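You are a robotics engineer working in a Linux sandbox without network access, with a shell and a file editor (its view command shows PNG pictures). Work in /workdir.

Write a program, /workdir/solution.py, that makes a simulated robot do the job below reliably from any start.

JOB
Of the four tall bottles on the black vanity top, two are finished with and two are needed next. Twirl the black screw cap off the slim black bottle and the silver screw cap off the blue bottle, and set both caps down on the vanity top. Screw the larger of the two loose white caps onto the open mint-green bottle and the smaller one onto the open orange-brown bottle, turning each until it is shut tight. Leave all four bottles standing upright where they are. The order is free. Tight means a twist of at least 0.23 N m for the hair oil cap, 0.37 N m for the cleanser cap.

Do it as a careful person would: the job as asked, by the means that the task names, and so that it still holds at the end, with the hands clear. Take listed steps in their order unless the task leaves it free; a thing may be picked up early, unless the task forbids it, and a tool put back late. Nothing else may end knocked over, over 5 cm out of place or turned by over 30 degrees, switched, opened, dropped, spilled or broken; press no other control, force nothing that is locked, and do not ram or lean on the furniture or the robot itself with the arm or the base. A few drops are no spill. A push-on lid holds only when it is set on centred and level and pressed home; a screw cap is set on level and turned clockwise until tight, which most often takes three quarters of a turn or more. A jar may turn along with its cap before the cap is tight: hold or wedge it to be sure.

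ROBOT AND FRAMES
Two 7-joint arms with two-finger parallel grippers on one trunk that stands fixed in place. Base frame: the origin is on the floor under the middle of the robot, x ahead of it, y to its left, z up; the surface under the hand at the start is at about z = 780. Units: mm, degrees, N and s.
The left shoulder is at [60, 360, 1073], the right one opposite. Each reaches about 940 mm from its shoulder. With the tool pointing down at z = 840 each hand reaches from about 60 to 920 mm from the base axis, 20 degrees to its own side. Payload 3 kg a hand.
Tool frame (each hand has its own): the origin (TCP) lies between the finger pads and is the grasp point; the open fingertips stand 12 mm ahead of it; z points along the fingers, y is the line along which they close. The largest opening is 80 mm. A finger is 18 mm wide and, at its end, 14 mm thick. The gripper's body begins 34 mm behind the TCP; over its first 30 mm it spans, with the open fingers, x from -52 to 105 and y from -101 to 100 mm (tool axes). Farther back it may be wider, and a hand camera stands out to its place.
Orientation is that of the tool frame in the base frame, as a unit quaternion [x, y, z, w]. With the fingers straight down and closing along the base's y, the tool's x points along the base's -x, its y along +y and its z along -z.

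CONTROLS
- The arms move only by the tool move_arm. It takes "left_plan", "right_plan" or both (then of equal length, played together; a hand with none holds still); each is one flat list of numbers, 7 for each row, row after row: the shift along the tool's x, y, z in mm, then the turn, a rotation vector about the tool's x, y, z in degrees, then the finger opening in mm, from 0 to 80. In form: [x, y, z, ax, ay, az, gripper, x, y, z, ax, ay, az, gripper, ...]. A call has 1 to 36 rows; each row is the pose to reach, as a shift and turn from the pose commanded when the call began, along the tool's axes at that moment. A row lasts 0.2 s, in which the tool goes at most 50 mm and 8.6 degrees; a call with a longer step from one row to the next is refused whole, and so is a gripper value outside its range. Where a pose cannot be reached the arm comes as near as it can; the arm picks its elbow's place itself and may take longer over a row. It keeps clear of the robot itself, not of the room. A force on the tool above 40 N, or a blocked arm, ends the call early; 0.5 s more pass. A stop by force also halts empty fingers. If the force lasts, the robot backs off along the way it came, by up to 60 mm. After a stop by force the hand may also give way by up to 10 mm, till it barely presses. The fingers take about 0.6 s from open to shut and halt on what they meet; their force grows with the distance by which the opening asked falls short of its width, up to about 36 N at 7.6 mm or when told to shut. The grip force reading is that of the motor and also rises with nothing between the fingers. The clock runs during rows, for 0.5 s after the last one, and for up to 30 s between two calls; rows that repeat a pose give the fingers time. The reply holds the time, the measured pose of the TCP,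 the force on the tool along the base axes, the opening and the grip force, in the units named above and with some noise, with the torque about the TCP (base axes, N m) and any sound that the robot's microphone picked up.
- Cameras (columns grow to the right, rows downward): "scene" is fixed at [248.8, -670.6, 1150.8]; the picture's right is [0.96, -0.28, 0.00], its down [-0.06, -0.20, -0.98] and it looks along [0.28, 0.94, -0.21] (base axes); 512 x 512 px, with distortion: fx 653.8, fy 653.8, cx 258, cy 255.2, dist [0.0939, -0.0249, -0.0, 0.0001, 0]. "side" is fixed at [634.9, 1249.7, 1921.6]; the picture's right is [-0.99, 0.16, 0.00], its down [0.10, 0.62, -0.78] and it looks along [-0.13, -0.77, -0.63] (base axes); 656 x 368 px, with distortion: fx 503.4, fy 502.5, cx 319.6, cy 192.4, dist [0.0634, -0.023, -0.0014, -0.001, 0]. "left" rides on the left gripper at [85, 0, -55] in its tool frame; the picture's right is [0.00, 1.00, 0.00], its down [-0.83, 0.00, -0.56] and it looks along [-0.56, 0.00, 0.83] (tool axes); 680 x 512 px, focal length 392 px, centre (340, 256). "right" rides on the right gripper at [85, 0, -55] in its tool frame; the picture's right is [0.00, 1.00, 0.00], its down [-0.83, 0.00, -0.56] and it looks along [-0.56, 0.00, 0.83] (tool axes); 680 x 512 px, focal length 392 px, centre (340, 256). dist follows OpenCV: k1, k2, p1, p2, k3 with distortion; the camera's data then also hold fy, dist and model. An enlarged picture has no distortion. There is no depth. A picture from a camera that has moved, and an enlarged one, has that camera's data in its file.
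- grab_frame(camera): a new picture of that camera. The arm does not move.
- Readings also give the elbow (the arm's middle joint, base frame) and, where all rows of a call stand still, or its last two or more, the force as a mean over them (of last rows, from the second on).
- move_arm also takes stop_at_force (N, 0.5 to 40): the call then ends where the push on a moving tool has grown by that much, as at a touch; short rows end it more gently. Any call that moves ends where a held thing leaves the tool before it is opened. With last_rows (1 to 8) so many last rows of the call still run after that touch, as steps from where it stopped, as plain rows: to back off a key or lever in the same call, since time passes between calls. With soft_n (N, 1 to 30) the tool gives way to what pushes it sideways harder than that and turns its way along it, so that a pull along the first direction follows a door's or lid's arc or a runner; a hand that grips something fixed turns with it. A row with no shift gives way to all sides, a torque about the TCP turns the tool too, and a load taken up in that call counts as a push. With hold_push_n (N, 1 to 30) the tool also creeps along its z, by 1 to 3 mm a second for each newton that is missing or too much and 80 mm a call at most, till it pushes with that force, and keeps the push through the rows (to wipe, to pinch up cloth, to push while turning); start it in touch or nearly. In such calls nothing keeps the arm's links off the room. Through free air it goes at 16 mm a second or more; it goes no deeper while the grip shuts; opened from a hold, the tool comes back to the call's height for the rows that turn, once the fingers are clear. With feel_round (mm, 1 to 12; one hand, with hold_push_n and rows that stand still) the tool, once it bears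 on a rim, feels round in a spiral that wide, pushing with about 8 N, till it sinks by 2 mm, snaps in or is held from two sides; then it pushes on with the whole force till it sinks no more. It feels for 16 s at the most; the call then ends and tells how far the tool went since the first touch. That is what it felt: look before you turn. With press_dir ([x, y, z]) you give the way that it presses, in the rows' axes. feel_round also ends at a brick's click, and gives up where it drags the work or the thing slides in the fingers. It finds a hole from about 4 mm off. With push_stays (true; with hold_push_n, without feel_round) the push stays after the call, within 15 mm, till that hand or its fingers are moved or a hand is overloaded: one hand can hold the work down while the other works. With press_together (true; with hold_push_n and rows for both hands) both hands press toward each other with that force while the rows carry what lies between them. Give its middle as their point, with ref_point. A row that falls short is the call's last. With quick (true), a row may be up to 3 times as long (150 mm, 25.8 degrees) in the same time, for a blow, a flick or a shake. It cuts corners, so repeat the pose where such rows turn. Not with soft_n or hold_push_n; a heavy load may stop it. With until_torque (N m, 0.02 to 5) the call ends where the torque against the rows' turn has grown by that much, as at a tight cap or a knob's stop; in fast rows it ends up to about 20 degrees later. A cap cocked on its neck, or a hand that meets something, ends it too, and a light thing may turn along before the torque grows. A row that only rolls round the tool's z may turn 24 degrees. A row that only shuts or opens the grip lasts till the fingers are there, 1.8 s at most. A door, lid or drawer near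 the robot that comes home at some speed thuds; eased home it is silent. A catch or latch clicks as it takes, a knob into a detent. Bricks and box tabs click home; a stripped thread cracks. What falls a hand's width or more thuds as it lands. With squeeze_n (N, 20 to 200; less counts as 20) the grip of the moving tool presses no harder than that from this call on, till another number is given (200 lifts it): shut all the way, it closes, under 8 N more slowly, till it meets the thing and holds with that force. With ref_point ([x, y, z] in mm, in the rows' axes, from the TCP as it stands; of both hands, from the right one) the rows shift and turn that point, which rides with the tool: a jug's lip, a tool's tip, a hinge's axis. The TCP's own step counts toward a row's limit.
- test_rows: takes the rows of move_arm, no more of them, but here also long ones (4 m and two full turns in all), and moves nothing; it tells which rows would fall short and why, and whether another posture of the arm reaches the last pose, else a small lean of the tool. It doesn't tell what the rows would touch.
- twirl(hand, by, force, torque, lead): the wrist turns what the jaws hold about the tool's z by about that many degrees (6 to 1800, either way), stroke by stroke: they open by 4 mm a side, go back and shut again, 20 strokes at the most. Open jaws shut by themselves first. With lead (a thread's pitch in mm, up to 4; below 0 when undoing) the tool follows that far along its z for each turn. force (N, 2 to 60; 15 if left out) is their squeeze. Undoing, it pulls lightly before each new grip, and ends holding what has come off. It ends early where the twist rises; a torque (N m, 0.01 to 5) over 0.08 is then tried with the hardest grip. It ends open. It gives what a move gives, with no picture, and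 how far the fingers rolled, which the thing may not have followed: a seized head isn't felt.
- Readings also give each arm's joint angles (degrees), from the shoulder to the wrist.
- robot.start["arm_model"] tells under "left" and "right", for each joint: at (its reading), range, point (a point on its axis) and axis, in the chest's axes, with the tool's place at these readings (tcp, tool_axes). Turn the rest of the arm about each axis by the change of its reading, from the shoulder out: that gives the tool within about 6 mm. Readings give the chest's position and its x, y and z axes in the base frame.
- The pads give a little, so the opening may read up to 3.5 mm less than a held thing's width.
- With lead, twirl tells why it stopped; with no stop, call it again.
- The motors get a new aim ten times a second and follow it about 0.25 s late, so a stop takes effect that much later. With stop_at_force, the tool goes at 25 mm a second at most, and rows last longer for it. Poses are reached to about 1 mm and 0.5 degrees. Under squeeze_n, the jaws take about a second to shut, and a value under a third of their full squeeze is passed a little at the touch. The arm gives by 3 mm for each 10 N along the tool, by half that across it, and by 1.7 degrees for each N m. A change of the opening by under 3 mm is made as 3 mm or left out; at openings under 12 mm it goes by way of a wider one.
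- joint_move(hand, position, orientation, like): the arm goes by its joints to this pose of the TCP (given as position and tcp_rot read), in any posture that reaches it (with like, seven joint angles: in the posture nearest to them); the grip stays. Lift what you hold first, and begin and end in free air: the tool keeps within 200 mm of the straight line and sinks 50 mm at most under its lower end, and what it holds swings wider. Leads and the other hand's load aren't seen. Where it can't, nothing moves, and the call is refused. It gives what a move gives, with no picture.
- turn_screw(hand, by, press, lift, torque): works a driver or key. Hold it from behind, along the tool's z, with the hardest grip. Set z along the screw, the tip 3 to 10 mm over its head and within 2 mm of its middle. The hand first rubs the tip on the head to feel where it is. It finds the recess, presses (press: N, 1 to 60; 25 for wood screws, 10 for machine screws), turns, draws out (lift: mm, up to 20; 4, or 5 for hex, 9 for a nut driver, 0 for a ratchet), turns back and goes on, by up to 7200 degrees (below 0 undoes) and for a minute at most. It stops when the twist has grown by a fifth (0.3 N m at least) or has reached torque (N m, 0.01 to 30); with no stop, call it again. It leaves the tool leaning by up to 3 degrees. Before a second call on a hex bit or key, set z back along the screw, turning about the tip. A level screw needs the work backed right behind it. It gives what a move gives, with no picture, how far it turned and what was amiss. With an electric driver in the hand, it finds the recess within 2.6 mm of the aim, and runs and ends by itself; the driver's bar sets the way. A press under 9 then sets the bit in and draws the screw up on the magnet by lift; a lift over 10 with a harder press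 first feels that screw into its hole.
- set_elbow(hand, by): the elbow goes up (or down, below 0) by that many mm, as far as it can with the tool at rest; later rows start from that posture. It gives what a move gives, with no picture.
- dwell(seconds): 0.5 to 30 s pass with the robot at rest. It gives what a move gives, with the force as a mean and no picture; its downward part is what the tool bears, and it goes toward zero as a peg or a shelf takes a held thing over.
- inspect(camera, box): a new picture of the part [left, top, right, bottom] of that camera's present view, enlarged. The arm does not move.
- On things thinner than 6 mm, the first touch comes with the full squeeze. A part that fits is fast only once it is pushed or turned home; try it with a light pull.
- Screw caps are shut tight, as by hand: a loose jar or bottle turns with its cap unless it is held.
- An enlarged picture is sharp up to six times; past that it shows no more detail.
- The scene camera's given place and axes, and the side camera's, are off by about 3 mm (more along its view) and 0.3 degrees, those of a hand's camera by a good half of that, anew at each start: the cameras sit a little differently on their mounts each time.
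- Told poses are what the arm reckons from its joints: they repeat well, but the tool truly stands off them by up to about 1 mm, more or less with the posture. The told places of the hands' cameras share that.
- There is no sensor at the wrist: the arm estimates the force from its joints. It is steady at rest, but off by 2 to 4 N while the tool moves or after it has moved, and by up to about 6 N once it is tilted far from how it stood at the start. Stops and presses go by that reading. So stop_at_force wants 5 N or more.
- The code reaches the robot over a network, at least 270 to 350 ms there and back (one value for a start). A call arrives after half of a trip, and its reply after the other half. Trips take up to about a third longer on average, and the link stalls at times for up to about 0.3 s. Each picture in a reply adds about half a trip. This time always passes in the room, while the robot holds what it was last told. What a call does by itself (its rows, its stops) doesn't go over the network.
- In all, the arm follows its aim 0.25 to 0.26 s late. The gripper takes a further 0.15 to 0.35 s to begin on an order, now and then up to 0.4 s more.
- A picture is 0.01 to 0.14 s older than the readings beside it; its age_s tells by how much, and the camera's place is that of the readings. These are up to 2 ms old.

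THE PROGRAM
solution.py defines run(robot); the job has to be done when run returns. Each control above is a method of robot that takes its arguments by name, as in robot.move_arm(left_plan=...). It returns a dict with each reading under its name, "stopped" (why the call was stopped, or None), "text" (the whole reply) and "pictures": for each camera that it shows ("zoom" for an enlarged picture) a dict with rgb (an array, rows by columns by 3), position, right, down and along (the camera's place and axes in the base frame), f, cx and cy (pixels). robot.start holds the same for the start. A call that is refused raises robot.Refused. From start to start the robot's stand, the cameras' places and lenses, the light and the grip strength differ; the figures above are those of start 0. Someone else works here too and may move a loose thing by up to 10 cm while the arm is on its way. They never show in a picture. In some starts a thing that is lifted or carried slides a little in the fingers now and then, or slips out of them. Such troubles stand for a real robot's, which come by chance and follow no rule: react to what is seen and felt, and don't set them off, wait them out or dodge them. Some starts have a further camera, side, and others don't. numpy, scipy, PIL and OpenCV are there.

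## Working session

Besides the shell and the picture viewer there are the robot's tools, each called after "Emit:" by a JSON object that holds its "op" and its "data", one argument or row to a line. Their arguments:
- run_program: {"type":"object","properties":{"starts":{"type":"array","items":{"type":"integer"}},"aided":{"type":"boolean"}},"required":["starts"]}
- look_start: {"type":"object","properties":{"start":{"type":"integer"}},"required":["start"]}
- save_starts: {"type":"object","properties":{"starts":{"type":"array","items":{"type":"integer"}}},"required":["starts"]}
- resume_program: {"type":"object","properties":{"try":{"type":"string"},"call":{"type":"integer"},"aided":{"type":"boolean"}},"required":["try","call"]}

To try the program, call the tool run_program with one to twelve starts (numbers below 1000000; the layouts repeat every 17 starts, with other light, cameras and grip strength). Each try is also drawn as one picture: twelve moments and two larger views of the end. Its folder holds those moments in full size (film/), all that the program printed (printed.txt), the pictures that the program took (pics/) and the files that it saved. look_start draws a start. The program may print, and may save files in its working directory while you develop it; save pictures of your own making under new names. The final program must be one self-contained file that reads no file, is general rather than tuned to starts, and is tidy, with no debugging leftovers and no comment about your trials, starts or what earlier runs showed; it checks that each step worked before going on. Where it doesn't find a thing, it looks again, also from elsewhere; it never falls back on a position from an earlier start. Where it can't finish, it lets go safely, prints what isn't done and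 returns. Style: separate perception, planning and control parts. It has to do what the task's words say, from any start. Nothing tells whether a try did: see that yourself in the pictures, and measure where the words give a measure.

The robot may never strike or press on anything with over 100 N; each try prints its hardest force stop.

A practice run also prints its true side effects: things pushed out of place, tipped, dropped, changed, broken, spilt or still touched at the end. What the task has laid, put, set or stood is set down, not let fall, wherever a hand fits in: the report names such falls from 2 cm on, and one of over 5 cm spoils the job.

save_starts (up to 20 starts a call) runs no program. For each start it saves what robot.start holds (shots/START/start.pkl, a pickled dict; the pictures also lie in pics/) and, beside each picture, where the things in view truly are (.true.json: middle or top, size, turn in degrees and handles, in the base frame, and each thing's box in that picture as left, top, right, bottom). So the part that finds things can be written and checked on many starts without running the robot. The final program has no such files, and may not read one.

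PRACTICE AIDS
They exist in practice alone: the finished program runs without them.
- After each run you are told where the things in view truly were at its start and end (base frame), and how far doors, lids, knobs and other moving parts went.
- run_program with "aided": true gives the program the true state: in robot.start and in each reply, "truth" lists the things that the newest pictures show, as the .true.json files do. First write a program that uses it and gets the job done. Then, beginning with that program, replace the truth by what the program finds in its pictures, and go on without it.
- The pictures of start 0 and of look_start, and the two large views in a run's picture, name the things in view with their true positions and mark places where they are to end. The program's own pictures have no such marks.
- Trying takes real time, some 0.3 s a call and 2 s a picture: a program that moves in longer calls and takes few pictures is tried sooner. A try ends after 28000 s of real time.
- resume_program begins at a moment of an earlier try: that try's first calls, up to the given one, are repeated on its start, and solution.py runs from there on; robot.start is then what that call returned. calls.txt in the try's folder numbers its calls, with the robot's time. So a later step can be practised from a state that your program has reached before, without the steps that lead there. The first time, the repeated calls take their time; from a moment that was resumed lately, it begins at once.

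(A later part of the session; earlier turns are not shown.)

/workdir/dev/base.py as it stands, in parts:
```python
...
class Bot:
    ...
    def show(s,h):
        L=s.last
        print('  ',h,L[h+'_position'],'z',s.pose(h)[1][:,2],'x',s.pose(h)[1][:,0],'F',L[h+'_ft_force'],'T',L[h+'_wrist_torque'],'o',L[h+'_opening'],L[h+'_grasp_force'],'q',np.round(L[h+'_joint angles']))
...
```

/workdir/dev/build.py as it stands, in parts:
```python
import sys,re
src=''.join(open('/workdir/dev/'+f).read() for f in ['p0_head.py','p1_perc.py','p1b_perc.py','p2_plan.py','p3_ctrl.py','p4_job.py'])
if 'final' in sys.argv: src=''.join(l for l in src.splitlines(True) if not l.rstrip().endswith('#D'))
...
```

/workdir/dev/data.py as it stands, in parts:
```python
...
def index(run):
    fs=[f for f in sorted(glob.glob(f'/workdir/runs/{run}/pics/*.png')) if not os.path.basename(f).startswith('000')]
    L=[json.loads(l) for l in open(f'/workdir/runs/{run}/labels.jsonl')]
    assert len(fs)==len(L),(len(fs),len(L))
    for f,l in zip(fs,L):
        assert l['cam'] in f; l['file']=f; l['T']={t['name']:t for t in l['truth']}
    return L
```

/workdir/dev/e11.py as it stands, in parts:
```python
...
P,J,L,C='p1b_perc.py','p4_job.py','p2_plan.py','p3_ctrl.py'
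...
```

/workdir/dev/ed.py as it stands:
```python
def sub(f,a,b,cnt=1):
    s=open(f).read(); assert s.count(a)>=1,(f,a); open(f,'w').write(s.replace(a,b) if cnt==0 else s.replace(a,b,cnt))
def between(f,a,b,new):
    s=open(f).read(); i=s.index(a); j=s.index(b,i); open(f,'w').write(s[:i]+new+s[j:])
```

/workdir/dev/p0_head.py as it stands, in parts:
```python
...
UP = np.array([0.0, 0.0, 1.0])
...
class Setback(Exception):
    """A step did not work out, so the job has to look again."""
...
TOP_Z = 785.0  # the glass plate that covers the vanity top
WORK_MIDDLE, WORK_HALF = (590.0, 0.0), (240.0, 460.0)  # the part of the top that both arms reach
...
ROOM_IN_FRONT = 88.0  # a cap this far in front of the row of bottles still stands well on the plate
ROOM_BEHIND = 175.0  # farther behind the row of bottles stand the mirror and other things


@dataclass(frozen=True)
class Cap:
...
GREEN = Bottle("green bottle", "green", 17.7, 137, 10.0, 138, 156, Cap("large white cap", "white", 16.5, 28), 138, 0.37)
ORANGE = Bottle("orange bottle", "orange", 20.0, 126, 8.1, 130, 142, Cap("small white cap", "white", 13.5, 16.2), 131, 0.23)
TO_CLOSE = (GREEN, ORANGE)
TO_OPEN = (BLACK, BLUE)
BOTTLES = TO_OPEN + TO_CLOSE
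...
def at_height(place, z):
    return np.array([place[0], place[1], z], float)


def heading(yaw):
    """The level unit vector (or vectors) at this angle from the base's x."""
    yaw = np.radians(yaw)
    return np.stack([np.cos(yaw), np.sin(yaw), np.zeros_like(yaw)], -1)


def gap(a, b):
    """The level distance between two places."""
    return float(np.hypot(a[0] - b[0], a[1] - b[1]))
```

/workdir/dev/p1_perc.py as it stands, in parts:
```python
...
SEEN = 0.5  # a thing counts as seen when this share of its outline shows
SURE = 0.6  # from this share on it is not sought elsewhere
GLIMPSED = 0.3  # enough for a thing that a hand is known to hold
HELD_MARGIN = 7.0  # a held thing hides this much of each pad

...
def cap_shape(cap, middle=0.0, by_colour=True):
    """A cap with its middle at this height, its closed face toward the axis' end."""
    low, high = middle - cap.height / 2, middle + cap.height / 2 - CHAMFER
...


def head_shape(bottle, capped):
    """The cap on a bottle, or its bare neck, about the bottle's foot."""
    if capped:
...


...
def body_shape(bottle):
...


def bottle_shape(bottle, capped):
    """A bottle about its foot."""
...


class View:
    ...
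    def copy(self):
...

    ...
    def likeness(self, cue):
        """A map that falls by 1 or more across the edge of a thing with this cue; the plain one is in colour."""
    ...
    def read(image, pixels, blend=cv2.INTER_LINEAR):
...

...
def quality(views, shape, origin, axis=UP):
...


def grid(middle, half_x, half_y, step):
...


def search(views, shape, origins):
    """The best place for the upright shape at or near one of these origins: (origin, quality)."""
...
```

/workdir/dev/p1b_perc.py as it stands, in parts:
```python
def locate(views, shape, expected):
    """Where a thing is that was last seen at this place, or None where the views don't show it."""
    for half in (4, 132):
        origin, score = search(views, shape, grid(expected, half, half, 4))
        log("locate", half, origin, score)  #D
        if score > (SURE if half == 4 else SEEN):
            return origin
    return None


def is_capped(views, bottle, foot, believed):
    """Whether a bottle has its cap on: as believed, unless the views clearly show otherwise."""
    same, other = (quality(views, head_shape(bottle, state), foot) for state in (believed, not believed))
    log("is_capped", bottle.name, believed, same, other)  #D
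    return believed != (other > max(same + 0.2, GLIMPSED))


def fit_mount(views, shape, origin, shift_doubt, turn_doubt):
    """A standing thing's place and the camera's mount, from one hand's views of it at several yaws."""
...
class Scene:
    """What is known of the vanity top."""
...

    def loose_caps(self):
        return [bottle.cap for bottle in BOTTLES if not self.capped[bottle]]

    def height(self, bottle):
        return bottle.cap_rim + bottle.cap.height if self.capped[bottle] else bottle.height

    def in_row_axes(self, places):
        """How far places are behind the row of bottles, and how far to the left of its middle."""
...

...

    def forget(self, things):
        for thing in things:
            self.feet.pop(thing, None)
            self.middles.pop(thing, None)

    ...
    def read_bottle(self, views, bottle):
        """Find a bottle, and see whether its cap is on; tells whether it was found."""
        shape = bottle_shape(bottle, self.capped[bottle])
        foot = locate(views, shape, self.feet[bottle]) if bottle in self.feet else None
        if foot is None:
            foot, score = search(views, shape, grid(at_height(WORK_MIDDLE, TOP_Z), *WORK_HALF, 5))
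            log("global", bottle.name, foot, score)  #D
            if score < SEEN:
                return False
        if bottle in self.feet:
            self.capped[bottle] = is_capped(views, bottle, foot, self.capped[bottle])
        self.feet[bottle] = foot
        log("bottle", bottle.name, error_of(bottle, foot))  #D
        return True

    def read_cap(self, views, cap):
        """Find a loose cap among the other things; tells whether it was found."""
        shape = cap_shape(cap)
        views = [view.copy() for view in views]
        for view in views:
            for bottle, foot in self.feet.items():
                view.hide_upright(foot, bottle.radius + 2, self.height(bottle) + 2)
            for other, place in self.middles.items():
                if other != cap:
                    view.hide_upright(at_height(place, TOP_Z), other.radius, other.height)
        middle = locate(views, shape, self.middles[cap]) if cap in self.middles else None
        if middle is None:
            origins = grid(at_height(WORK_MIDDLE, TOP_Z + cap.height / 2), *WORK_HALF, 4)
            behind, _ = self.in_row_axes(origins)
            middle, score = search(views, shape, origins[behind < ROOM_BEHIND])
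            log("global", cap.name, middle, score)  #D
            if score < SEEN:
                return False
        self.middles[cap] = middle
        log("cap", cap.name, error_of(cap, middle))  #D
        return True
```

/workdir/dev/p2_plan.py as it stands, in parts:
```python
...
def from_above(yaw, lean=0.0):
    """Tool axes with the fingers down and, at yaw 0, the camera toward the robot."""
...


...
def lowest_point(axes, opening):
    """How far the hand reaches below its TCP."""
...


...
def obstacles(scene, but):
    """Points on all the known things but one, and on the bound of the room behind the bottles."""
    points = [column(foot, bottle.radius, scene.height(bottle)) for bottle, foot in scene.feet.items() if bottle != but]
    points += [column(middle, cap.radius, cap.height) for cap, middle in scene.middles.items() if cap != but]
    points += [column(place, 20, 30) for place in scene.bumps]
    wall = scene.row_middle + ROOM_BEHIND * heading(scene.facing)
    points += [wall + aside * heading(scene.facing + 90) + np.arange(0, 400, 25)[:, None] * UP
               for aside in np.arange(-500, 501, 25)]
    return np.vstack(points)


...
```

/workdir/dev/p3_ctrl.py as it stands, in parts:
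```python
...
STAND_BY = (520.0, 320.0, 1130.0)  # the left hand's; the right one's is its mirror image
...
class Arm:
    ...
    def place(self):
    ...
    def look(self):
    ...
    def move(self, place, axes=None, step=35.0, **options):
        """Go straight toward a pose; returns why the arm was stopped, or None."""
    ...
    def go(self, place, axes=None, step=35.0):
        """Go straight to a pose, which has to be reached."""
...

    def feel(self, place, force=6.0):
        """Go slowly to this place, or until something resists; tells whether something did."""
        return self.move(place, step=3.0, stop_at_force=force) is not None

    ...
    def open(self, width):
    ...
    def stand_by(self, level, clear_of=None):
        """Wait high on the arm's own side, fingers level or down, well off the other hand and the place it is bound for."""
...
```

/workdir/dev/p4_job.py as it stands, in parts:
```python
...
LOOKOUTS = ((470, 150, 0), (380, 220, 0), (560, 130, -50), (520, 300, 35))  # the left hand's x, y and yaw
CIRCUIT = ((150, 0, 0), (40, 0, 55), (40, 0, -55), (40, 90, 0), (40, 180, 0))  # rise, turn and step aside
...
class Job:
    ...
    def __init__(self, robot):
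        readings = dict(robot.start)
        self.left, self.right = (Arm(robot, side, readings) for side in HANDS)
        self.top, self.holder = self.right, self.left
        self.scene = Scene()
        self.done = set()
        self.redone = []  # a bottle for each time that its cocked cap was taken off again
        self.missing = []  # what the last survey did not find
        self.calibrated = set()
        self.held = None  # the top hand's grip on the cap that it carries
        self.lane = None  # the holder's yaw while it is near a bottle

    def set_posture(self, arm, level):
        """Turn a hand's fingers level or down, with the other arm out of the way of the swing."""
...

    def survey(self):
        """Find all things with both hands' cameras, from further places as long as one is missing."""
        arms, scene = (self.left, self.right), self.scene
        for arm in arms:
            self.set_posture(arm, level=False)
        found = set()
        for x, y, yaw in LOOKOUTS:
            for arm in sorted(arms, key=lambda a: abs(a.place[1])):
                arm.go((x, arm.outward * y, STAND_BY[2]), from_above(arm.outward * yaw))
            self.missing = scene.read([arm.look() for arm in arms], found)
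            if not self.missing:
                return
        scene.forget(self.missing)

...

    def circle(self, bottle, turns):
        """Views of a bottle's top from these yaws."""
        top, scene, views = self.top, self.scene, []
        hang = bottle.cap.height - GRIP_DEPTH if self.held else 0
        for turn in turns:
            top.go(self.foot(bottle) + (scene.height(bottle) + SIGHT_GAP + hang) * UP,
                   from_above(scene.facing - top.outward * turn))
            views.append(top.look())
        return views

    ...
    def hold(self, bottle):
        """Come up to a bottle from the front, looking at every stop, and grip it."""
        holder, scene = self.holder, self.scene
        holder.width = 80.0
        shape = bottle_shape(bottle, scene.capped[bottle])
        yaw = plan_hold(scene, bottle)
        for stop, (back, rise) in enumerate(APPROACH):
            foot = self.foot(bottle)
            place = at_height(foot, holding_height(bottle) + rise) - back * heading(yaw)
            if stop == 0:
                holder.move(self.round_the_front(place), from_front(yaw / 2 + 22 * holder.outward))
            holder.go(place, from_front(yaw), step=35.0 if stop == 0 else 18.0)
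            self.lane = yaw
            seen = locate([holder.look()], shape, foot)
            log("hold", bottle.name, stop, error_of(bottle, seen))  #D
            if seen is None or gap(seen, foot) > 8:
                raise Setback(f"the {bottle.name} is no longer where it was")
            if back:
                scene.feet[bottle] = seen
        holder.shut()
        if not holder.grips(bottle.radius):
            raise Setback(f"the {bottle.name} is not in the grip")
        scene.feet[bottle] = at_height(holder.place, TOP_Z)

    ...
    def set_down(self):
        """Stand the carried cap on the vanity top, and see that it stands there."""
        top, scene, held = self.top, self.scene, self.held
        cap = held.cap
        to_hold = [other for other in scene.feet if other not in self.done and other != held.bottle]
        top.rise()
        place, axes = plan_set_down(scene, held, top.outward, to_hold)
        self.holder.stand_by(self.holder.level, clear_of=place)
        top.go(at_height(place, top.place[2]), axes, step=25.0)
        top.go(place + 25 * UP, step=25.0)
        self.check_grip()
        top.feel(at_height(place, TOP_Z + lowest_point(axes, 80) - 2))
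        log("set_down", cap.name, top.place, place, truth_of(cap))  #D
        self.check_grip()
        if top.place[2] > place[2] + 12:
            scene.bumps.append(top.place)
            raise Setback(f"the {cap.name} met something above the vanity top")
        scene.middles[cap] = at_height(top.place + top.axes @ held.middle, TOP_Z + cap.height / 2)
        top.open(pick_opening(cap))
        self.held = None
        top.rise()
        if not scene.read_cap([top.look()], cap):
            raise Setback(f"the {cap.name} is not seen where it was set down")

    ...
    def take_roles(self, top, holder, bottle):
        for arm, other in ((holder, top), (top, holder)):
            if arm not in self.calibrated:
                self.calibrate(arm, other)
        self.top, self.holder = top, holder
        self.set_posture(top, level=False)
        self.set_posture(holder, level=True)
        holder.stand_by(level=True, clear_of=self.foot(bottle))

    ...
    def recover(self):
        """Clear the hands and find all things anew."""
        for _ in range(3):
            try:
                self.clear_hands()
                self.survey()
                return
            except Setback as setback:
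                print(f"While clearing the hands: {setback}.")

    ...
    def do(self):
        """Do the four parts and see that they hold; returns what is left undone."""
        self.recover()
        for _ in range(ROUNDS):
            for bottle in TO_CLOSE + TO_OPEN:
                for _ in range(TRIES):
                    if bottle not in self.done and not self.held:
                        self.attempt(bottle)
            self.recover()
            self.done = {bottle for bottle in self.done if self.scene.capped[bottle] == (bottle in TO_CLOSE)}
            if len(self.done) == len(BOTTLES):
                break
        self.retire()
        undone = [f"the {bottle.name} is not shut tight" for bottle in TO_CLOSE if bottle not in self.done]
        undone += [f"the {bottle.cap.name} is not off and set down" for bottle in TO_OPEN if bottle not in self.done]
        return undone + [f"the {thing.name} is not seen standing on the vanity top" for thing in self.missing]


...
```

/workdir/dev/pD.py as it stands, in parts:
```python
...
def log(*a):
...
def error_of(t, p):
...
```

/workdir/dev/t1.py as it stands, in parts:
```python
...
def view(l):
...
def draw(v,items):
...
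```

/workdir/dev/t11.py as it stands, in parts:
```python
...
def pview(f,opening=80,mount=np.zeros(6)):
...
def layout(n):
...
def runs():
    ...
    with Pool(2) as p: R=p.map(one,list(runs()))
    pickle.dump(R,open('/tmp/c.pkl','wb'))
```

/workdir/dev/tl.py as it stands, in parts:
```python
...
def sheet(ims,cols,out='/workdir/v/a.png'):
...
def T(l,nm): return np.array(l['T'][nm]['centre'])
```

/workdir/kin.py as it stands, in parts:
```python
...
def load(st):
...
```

```bash
cd /workdir/dev && mkdir -p bak1 && cp p*.py bak1/ && python3 - <<'E'
from ed import *
sub('p0_head.py','''ROOM_BEHIND = 175.0  # farther behind the row of bottles stand the mirror and other things
''','''ROOM_BEHIND = 175.0  # farther behind the row of bottles stand the mirror and other things
ROOM_ASIDE = 310.0  # the plate ends this far to either side of the row's middle
STRAY = 115.0  # a thing that someone has moved is no farther than this from its place
''')
sub('p1_perc.py','''SURE = 0.6  # from this share on it is not sought elsewhere
''','''SURE = 0.6  # from this share on it is not sought elsewhere
UNMISTAKABLE = 0.75  # up to this share, a lamp mirrored in the glass may look like a white cap
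''')
s=open('p1_perc.py').read()+open('p1b_perc.py').read()
f='p1_perc.py' if 'def locate(' in open('p1_perc.py').read() else 'p1b_perc.py'
src=open(f).read(); i=src.index('def locate(')
j=src.find('def is_capped(',i)
open(f,'w').write(src[:i]+(src[j:] if j>0 else ''))
sub('p1b_perc.py','''    def loose_caps(self):
        return [bottle.cap for bottle in BOTTLES if not self.capped[bottle]]
''','''    def loose_caps(self):
        """The caps that are off their bottles; each comes before those for which it might be mistaken."""
        caps = [bottle.cap for bottle in BOTTLES if not self.capped[bottle]]
        return sorted(caps, key=lambda cap: (cap.colour != "white", cap.radius))
''')
sub('p1b_perc.py','''    def forget(self, things):
''','''    def round_the_row(self, places):
        """Those of these places that lie in the free room round the row of bottles, once that is known."""
        if self.row_middle is None:
            return places
        behind, aside = self.in_row_axes(places)
        return places[(behind > -ROOM_IN_FRONT - STRAY) & (behind < STRAY) & (np.abs(aside) < ROOM_ASIDE)]

    def locate(self, views, shape, last_place, height=TOP_Z, needed=SEEN):
        """Where a thing stands, sought ever farther from its last place if it has one; None where it doesn't show."""
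        areas = [] if last_place is None else [(grid(last_place, 4, 4, 4), SURE), (grid(last_place, 132, 132, 4), needed)]
        for area, least in areas + [(grid(at_height(WORK_MIDDLE, height), *WORK_HALF, 4), needed)]:
            origins = self.round_the_row(area)
            if len(origins):
                origin, score = search(views, shape, origins)
                log("locate", len(origins), origin, score)  #D
                if score > least:
                    return origin
        return None

    def forget(self, things):
''')
between('p1b_perc.py','''        shape = bottle_shape(bottle, self.capped[bottle])
        foot = locate(''','''        if bottle in self.feet:
            self.capped''','''        foot = self.locate(views, bottle_shape(bottle, self.capped[bottle]), self.feet.get(bottle))
        if foot is None:
            return False
''')
sub('p1b_perc.py','''        shape = cap_shape(cap)
        views = [view.copy()''','''        views = [view.copy()''')
between('p1b_perc.py','''        middle = locate(views''','''        self.middles[cap] = middle''','''        needed = UNMISTAKABLE if cap.colour == "white" else SEEN
        middle = self.locate(views, cap_shape(cap), self.middles.get(cap), TOP_Z + cap.height / 2, needed)
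        if middle is None:
            return False
''')
between('p2_plan.py','''    wall = scene.row_middle''','''    return np.vstack(points)''','''    for aside in np.arange(-500, 501, 25):
        behind = ROOM_BEHIND if abs(aside) < ROOM_ASIDE else STRAY
        bound = scene.row_middle + behind * heading(scene.facing) + aside * heading(scene.facing + 90)
        points.append(bound + np.arange(0, 400, 25)[:, None] * UP)
''')
sub('p3_ctrl.py','def feel(self, place, force=6.0):','def feel(self, place, force=6.0, step=3.0):')
sub('p3_ctrl.py','self.move(place, step=3.0, stop_at_force=force)','self.move(place, step=step, stop_at_force=force)')
J='p4_job.py'
sub(J,'self.calibrated = set()','self.calibrated = False')
between(J,'''    def survey(self):''','''    def circle(''','''    def overviews(self):
        """Both hands' views of the vanity top, from one pair of lookouts after another."""
        arms = self.left, self.right
        for arm in arms:
            self.set_posture(arm, level=False)
        for x, y, yaw in LOOKOUTS:
            for arm in sorted(arms, key=lambda a: abs(a.place[1])):
                arm.go((x, arm.outward * y, STAND_BY[2]), from_above(arm.outward * yaw))
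            yield [arm.look() for arm in arms]

    def calibrate(self, arm, other):
        """Measure how the arm's camera sits on its mount, by circling the green bottle."""
        foot, views = self.scene.feet[GREEN], []
        other.stand_by(level=False, clear_of=foot)
        for rise, turn, aside in CIRCUIT:
            axes = from_above(-arm.outward * turn)
            arm.go(foot + (self.scene.height(GREEN) + rise) * UP + aside * axes[:, 1], axes)
            views.append(arm.look())
        arm.go(at_height(foot, STAND_BY[2]) - 60 * heading(0), from_above(0))
        shape = body_shape(GREEN) + head_shape(GREEN, self.scene.capped[GREEN])
        foot, mount, score = fit_mount(views, shape, foot, 1.5, 0.06)
        log("calibrate", arm.side, mount, score, error_of(GREEN, foot))  #D
        if score < SEEN:
            raise Setback(f"the {arm.side} camera could not be calibrated")
        arm.mount, self.scene.feet[GREEN] = mount, foot

    def survey(self):
        """Find all things with calibrated cameras, from further places as long as one is missing."""
        scene, found = self.scene, set()
        if not self.calibrated:
            if not any(scene.read_bottle(views, GREEN) for views in self.overviews()):
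                raise Setback(f"the {GREEN.name} is not seen")
            self.calibrate(self.left, self.right)
            self.calibrate(self.right, self.left)
            self.calibrated = True
        scene.forget(bottle.cap for bottle in TO_CLOSE)  # the white caps are told apart anew
        for views in self.overviews():
            self.missing = scene.read(views, found)
            if not self.missing:
                return
        scene.forget(self.missing)

    def foot(self, bottle):
        if bottle not in self.scene.feet or self.scene.row_middle is None:
            raise Setback(f"the {bottle.name} is not seen standing in its row")
        return self.scene.feet[bottle]

''')
sub(J,'seen = locate([holder.look()], shape, foot)','seen = scene.locate([holder.look()], shape, foot)')
sub(J,'''        top.feel(at_height(place, TOP_Z + lowest_point(axes, 80) - 2))
''','''        if not top.feel(place + 6 * UP):
            top.feel(at_height(place, TOP_Z + lowest_point(axes, 80) - 2), step=1.2)
''')
sub(J,'''        for arm, other in ((holder, top), (top, holder)):
            if arm not in self.calibrated:
                self.calibrate(arm, other)
''','')
sub(J,'While clearing the hands:','While getting ready:')
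sub(J,'if bottle not in self.done and not self.held:','if self.calibrated and not self.held and bottle not in self.done:')
E
python3 build.py && grep -n "locate(" ../solution.py
cat > t14.py <<'E'
from t11 import *
def one(a):
    d,fs,n=a; T=layout(n); s=Scene(); t=time.process_time()
    assert s.read_bottle([pview(f) for f in fs[:2]],GREEN)
    M=[];sc=[]
    for k in (2,7):
        vs=[pview(f) for f in fs[k:k+5]]; sh=body_shape(GREEN)+head_shape(GREEN,False)
        s.feet[GREEN],m,q=fit_mount(vs,sh,s.feet[GREEN],1.5,0.06); M.append(m); sc.append(q)
    vs=[pview(f,80,m) for f,m in zip(fs[:2],M)]
    miss=s.read(vs,set()); P={**s.feet,**s.middles}
    return '%s miss %s cal %s err %s q %s %.0fs'%(d.split('/')[-1].ljust(16),[m.name for m in miss],np.round(sc,2),np.round([gap(P[k],T[k]) for k in T if k in P],0),
        np.round([quality(vs,bottle_shape(k,k in TO_OPEN) if k in BOTTLES else cap_shape(k),P[k]) for k in T if k in P],2),time.process_time()-t)
if __name__=='__main__':
    with Pool(2) as p: print('\n'.join(p.map(one,list(runs()))))
E
OMP_NUM_THREADS=1 python3 t14.py
```

```text
1326 lines
485:    def locate(self, views, shape, last_place, height=TOP_Z, needed=SEEN):
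517:        foot = self.locate(views, bottle_shape(bottle, self.capped[bottle]), self.feet.get(bottle))
536:        middle = self.locate(views, cap_shape(cap), self.middles.get(cap), TOP_Z + cap.height / 2, needed)
951:            seen = scene.locate([holder.look()], shape, foot)
017_start5       miss [] cal [0.72 0.74] err [1. 1. 1. 1. 1. 1.] q [0.83 0.87 0.94 0.82 0.97 0.92] 4s
018_start1       miss [] cal [0.73 0.71] err [1. 0. 1. 1. 1. 0.] q [0.77 0.81 0.94 0.7  0.98 0.97] 4s
018_start2       miss [] cal [0.74 0.72] err [0. 0. 1. 1. 1. 1.] q [0.76 0.87 0.97 0.82 0.98 0.97] 4s
018_start6       miss [] cal [0.75 0.73] err [1. 1. 1. 1. 0. 1.] q [0.8  0.91 0.93 0.91 0.98 0.98] 3s
019_start0       miss [] cal [0.67 0.74] err [1. 1. 0. 1. 0. 1.] q [0.77 0.92 0.92 0.83 0.97 0.96] 3s
019_start10      miss [] cal [0.76 0.67] err [1. 1. 1. 1. 1. 1.] q [0.76 0.8  0.94 0.83 0.95 0.96] 3s
019_start4       miss [] cal [0.74 0.69] err [2. 1. 2. 3. 2. 1.] q [0.81 0.87 0.92 0.61 0.94 0.84] 4s
019_start7       miss [] cal [0.74 0.67] err [1. 1. 0. 0. 0. 1.] q [0.84 0.83 0.94 0.79 0.93 0.9 ] 4s
019_start8       miss [] cal [0.71 0.73] err [0. 0. 0. 1. 0. 1.] q [0.79 0.83 0.91 0.74 0.96 0.96] 4s
019_start9       miss [] cal [0.72 0.74] err [1. 1. 0. 1. 0. 1.] q [0.81 0.94 0.94 0.87 0.98 0.98] 3s
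021_start11      miss [] cal [0.71 0.71] err [1. 1. 1. 1. 1. 1.] q [0.81 0.84 0.96 0.66 0.98 0.97] 3s
021_start12      miss [] cal [0.72 0.68] err [1. 1. 1. 1. 1. 1.] q [0.83 0.84 0.93 0.68 0.96 0.93] 3s
021_start13      miss [] cal [0.68 0.68] err [0. 1. 0. 1. 0. 0.] q [0.76 0.87 0.89 0.79 0.97 0.97] 3s
021_start14      miss [] cal [0.74 0.72] err [2. 1. 1. 2. 1. 1.] q [0.82 0.91 0.9  0.87 0.97 0.94] 3s
021_start15      miss [] cal [0.72 0.76] err [2. 1. 1. 1. 1. 1.] q [0.82 0.89 0.92 0.83 0.97 0.94] 4s
021_start16      miss [] cal [0.71 0.75] err [1. 1. 1. 1. 1. 0.] q [0.78 0.85 0.94 0.53 0.97 0.97] 3s
023_start2       miss [] cal [0.75 0.72] err [0. 0. 1. 1. 1. 1.] q [0.76 0.87 0.97 0.82 0.98 0.97] 4s
023_start3       miss [] cal [0.7  0.75] err [2. 1. 1. 1. 1. 1.] q [0.77 0.88 0.93 0.73 0.98 0.99] 4s
024_start4       miss [] cal [0.75 0.7 ] err [2. 1. 3. 3. 2. 1.] q [0.81 0.87 0.92 0.62 0.94 0.84] 3s
024_start5       miss [] cal [0.72 0.74] err [0. 1. 1. 1. 1. 0.] q [0.82 0.87 0.94 0.82 0.97 0.91] 4s
026_start5       miss [] cal [0.69 0.73] err [0. 1. 1. 1. 1. 1.] q [0.82 0.88 0.94 0.82 0.97 0.92] 4s
027_start101     miss [] cal [0.72 0.74] err [1. 1. 1. 1. 1. 1.] q [0.81 0.83 0.92 0.7  0.96 0.97] 4s
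027_start102     miss [] cal [0.72 0.75] err [0. 1. 0. 1. 0. 1.] q [0.76 0.92 0.92 0.88 0.98 0.97] 3s
027_start103     miss [] cal [0.73 0.7 ] err [1. 1. 1. 0. 1. 0.] q [0.77 0.85 0.96 0.74 0.97 0.96] 4s
027_start104     miss [] cal [0.7  0.68] err [1. 1. 1. 0. 0. 0.] q [0.72 0.83 0.96 0.8  0.97 0.98] 4s
027_start105     miss [] cal [0.74 0.7 ] err [0. 1. 0. 1. 1. 1.] q [0.76 0.87 0.94 0.76 0.98 0.98] 3s
027_start106     miss [] cal [0.7  0.72] err [1. 2. 1. 1. 1. 1.] q [0.76 0.87 0.92 0.77 0.96 0.95] 4s
028_start2011    miss [] cal [0.7  0.68] err [2. 0. 0. 1. 0. 1.] q [0.82 0.83 0.94 0.73 0.96 0.94] 4s
028_start3134    miss [] cal [0.7  0.76] err [1. 2. 1. 1. 0. 1.] q [0.78 0.9  0.9  0.9  0.97 0.98] 4s
028_start4257    miss [] cal [0.72 0.73] err [1. 1. 0. 0. 0. 0.] q [0.86 0.88 0.95 0.88 0.95 0.93] 4s
028_start6503    miss [] cal [0.73 0.74] err [1. 1. 1. 1. 1. 1.] q [0.78 0.93 0.94 0.82 0.97 0.97] 4s
028_start7626    miss [] cal [0.75 0.66] err [2. 2. 2. 1. 1. 1.] q [0.77 0.86 0.93 0.79 0.95 0.95] 4s
029_start10995   miss [] cal [0.72 0.72] err [1. 1. 1. 0. 0. 1.] q [0.77 0.87 0.92 0.76 0.97 0.97] 4s
029_start12118   miss [] cal [0.69 0.72] err [0. 1. 1. 2. 1. 3.] q [0.78 0.89 0.92 0.89 0.96 0.93] 4s
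029_start13241   miss [] cal [0.7  0.73] err [1. 0. 1. 1. 0. 0.] q [0.8  0.86 0.91 0.9  0.97 0.95] 4s
029_start14364   miss [] cal [0.72 0.72] err [2. 2. 2. 2. 1. 1.] q [0.74 0.82 0.92 0.6  0.96 0.96] 4s
029_start8749    miss [] cal [0.7 0.7] err [2. 0. 1. 0. 0. 1.] q [0.76 0.82 0.95 0.77 0.97 0.92] 4s
029_start9872    miss [] cal [0.73 0.7 ] err [2. 1. 0. 1. 1. 1.] q [0.82 0.81 0.95 0.76 0.96 0.93] 4s
030_start20401   miss [] cal [0.7  0.72] err [1. 1. 2. 1. 1. 1.] q [0.76 0.82 0.96 0.74 0.97 0.97] 4s
030_start209289  miss [] cal [0.74 0.71] err [1. 1. 0. 1. 0. 0.] q [0.78 0.88 0.97 0.81 0.98 0.98] 4s
030_start31512   miss [] cal [0.73 0.75] err [1. 0. 0. 1. 0. 1.] q [0.81 0.85 0.95 0.74 0.98 0.97] 4s
030_start320390  miss [] cal [0.74 0.75] err [1. 1. 1. 0. 0. 1.] q [0.79 0.85 0.94 0.67 0.96 0.96] 4s
030_start42623   miss [] cal [0.68 0.69] err [0. 1. 1. 1. 1. 2.] q [0.75 0.86 0.93 0.65 0.95 0.86] 4s
030_start431402  miss [] cal [0.76 0.7 ] err [2. 1. 1. 1. 1. 1.] q [0.74 0.84 0.95 0.82 0.95 0.96] 4s
030_start53734   miss [] cal [0.73 0.72] err [2. 0. 0. 0. 1. 0.] q [0.8  0.9  0.9  0.86 0.97 0.95] 4s
030_start542513  miss [] cal [0.72 0.72] err [0. 0. 0. 1. 1. 0.] q [0.78 0.93 0.93 0.76 0.98 0.98] 4s
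030_start64845   miss [] cal [0.71 0.71] err [1. 1. 1. 1. 1. 0.] q [0.84 0.85 0.91 0.59 0.93 0.92] 4s
030_start75956   miss [] cal [0.69 0.75] err [1. 1. 0. 1. 0. 1.] q [0.78 0.93 0.93 0.85 0.98 0.97] 4s
030_start87067   miss [] cal [0.72 0.67] err [2. 2. 2. 2. 2. 2.] q [0.75 0.8  0.92 0.73 0.94 0.93] 4s
030_start98178   miss [] cal [0.73 0.76] err [2. 1. 1. 0. 1. 1.] q [0.77 0.89 0.95 0.83 0.98 0.98] 4s
031_start431402  miss [] cal [0.74 0.69] err [2. 1. 1. 0. 1. 0.] q [0.72 0.84 0.94 0.81 0.94 0.96] 4s
031_start542513  miss [] cal [0.72 0.72] err [0. 0. 0. 1. 1. 0.] q [0.78 0.93 0.93 0.75 0.98 0.98] 4s
031_start87067   miss [] cal [0.72 0.68] err [1. 2. 2. 2. 2. 3.] q [0.76 0.81 0.92 0.74 0.94 0.93] 4s
```

```bash
cd /workdir/dev && cat > t15.py <<'E'
from t11 import *
R={r[0]:r[2]['M'] for r in pickle.load(open('/tmp/c.pkl','rb'))}
ims=[]
for d,fs,n in runs():
    if d.split('/')[-1] in('021_start16','029_start14364','030_start64845','019_start4'):
        T=layout(n); vs=[pview(f,80,m) for f,m in zip(fs[:2],R[d])]; sh=bottle_shape(ORANGE,False)
        o,q=search(vs,sh,grid(T[ORANGE],4,4,4))
        print(d,q,[[round(quality([v],[p],o),2) for p in sh] for v in vs])
        for v in vs:
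            ims.append(draw(v,[(sh,o,UP)],o+70*UP,110,300))
            w=v.copy(); w.rgb=np.repeat(v.likeness('orange')[...,None]*90,3,2); ims.append(draw(w,[],o+70*UP,110,300))
sheet(ims,4)
E
python3 t15.py
```

```text
/workdir/runs/019_start4 0.6122345098868346 [[0.96, 0.0], [0.43, 0.04]]
/workdir/runs/021_start16 0.5303069525891471 [[0.44, 0.0], [0.53, 0.23]]
/workdir/runs/029_start14364 0.5954112873601456 [[0.55, 0.0], [0.62, 0.13]]
/workdir/runs/030_start64845 0.592874385565323 [[0.97, 0.0], [0.44, 0.17]]
```

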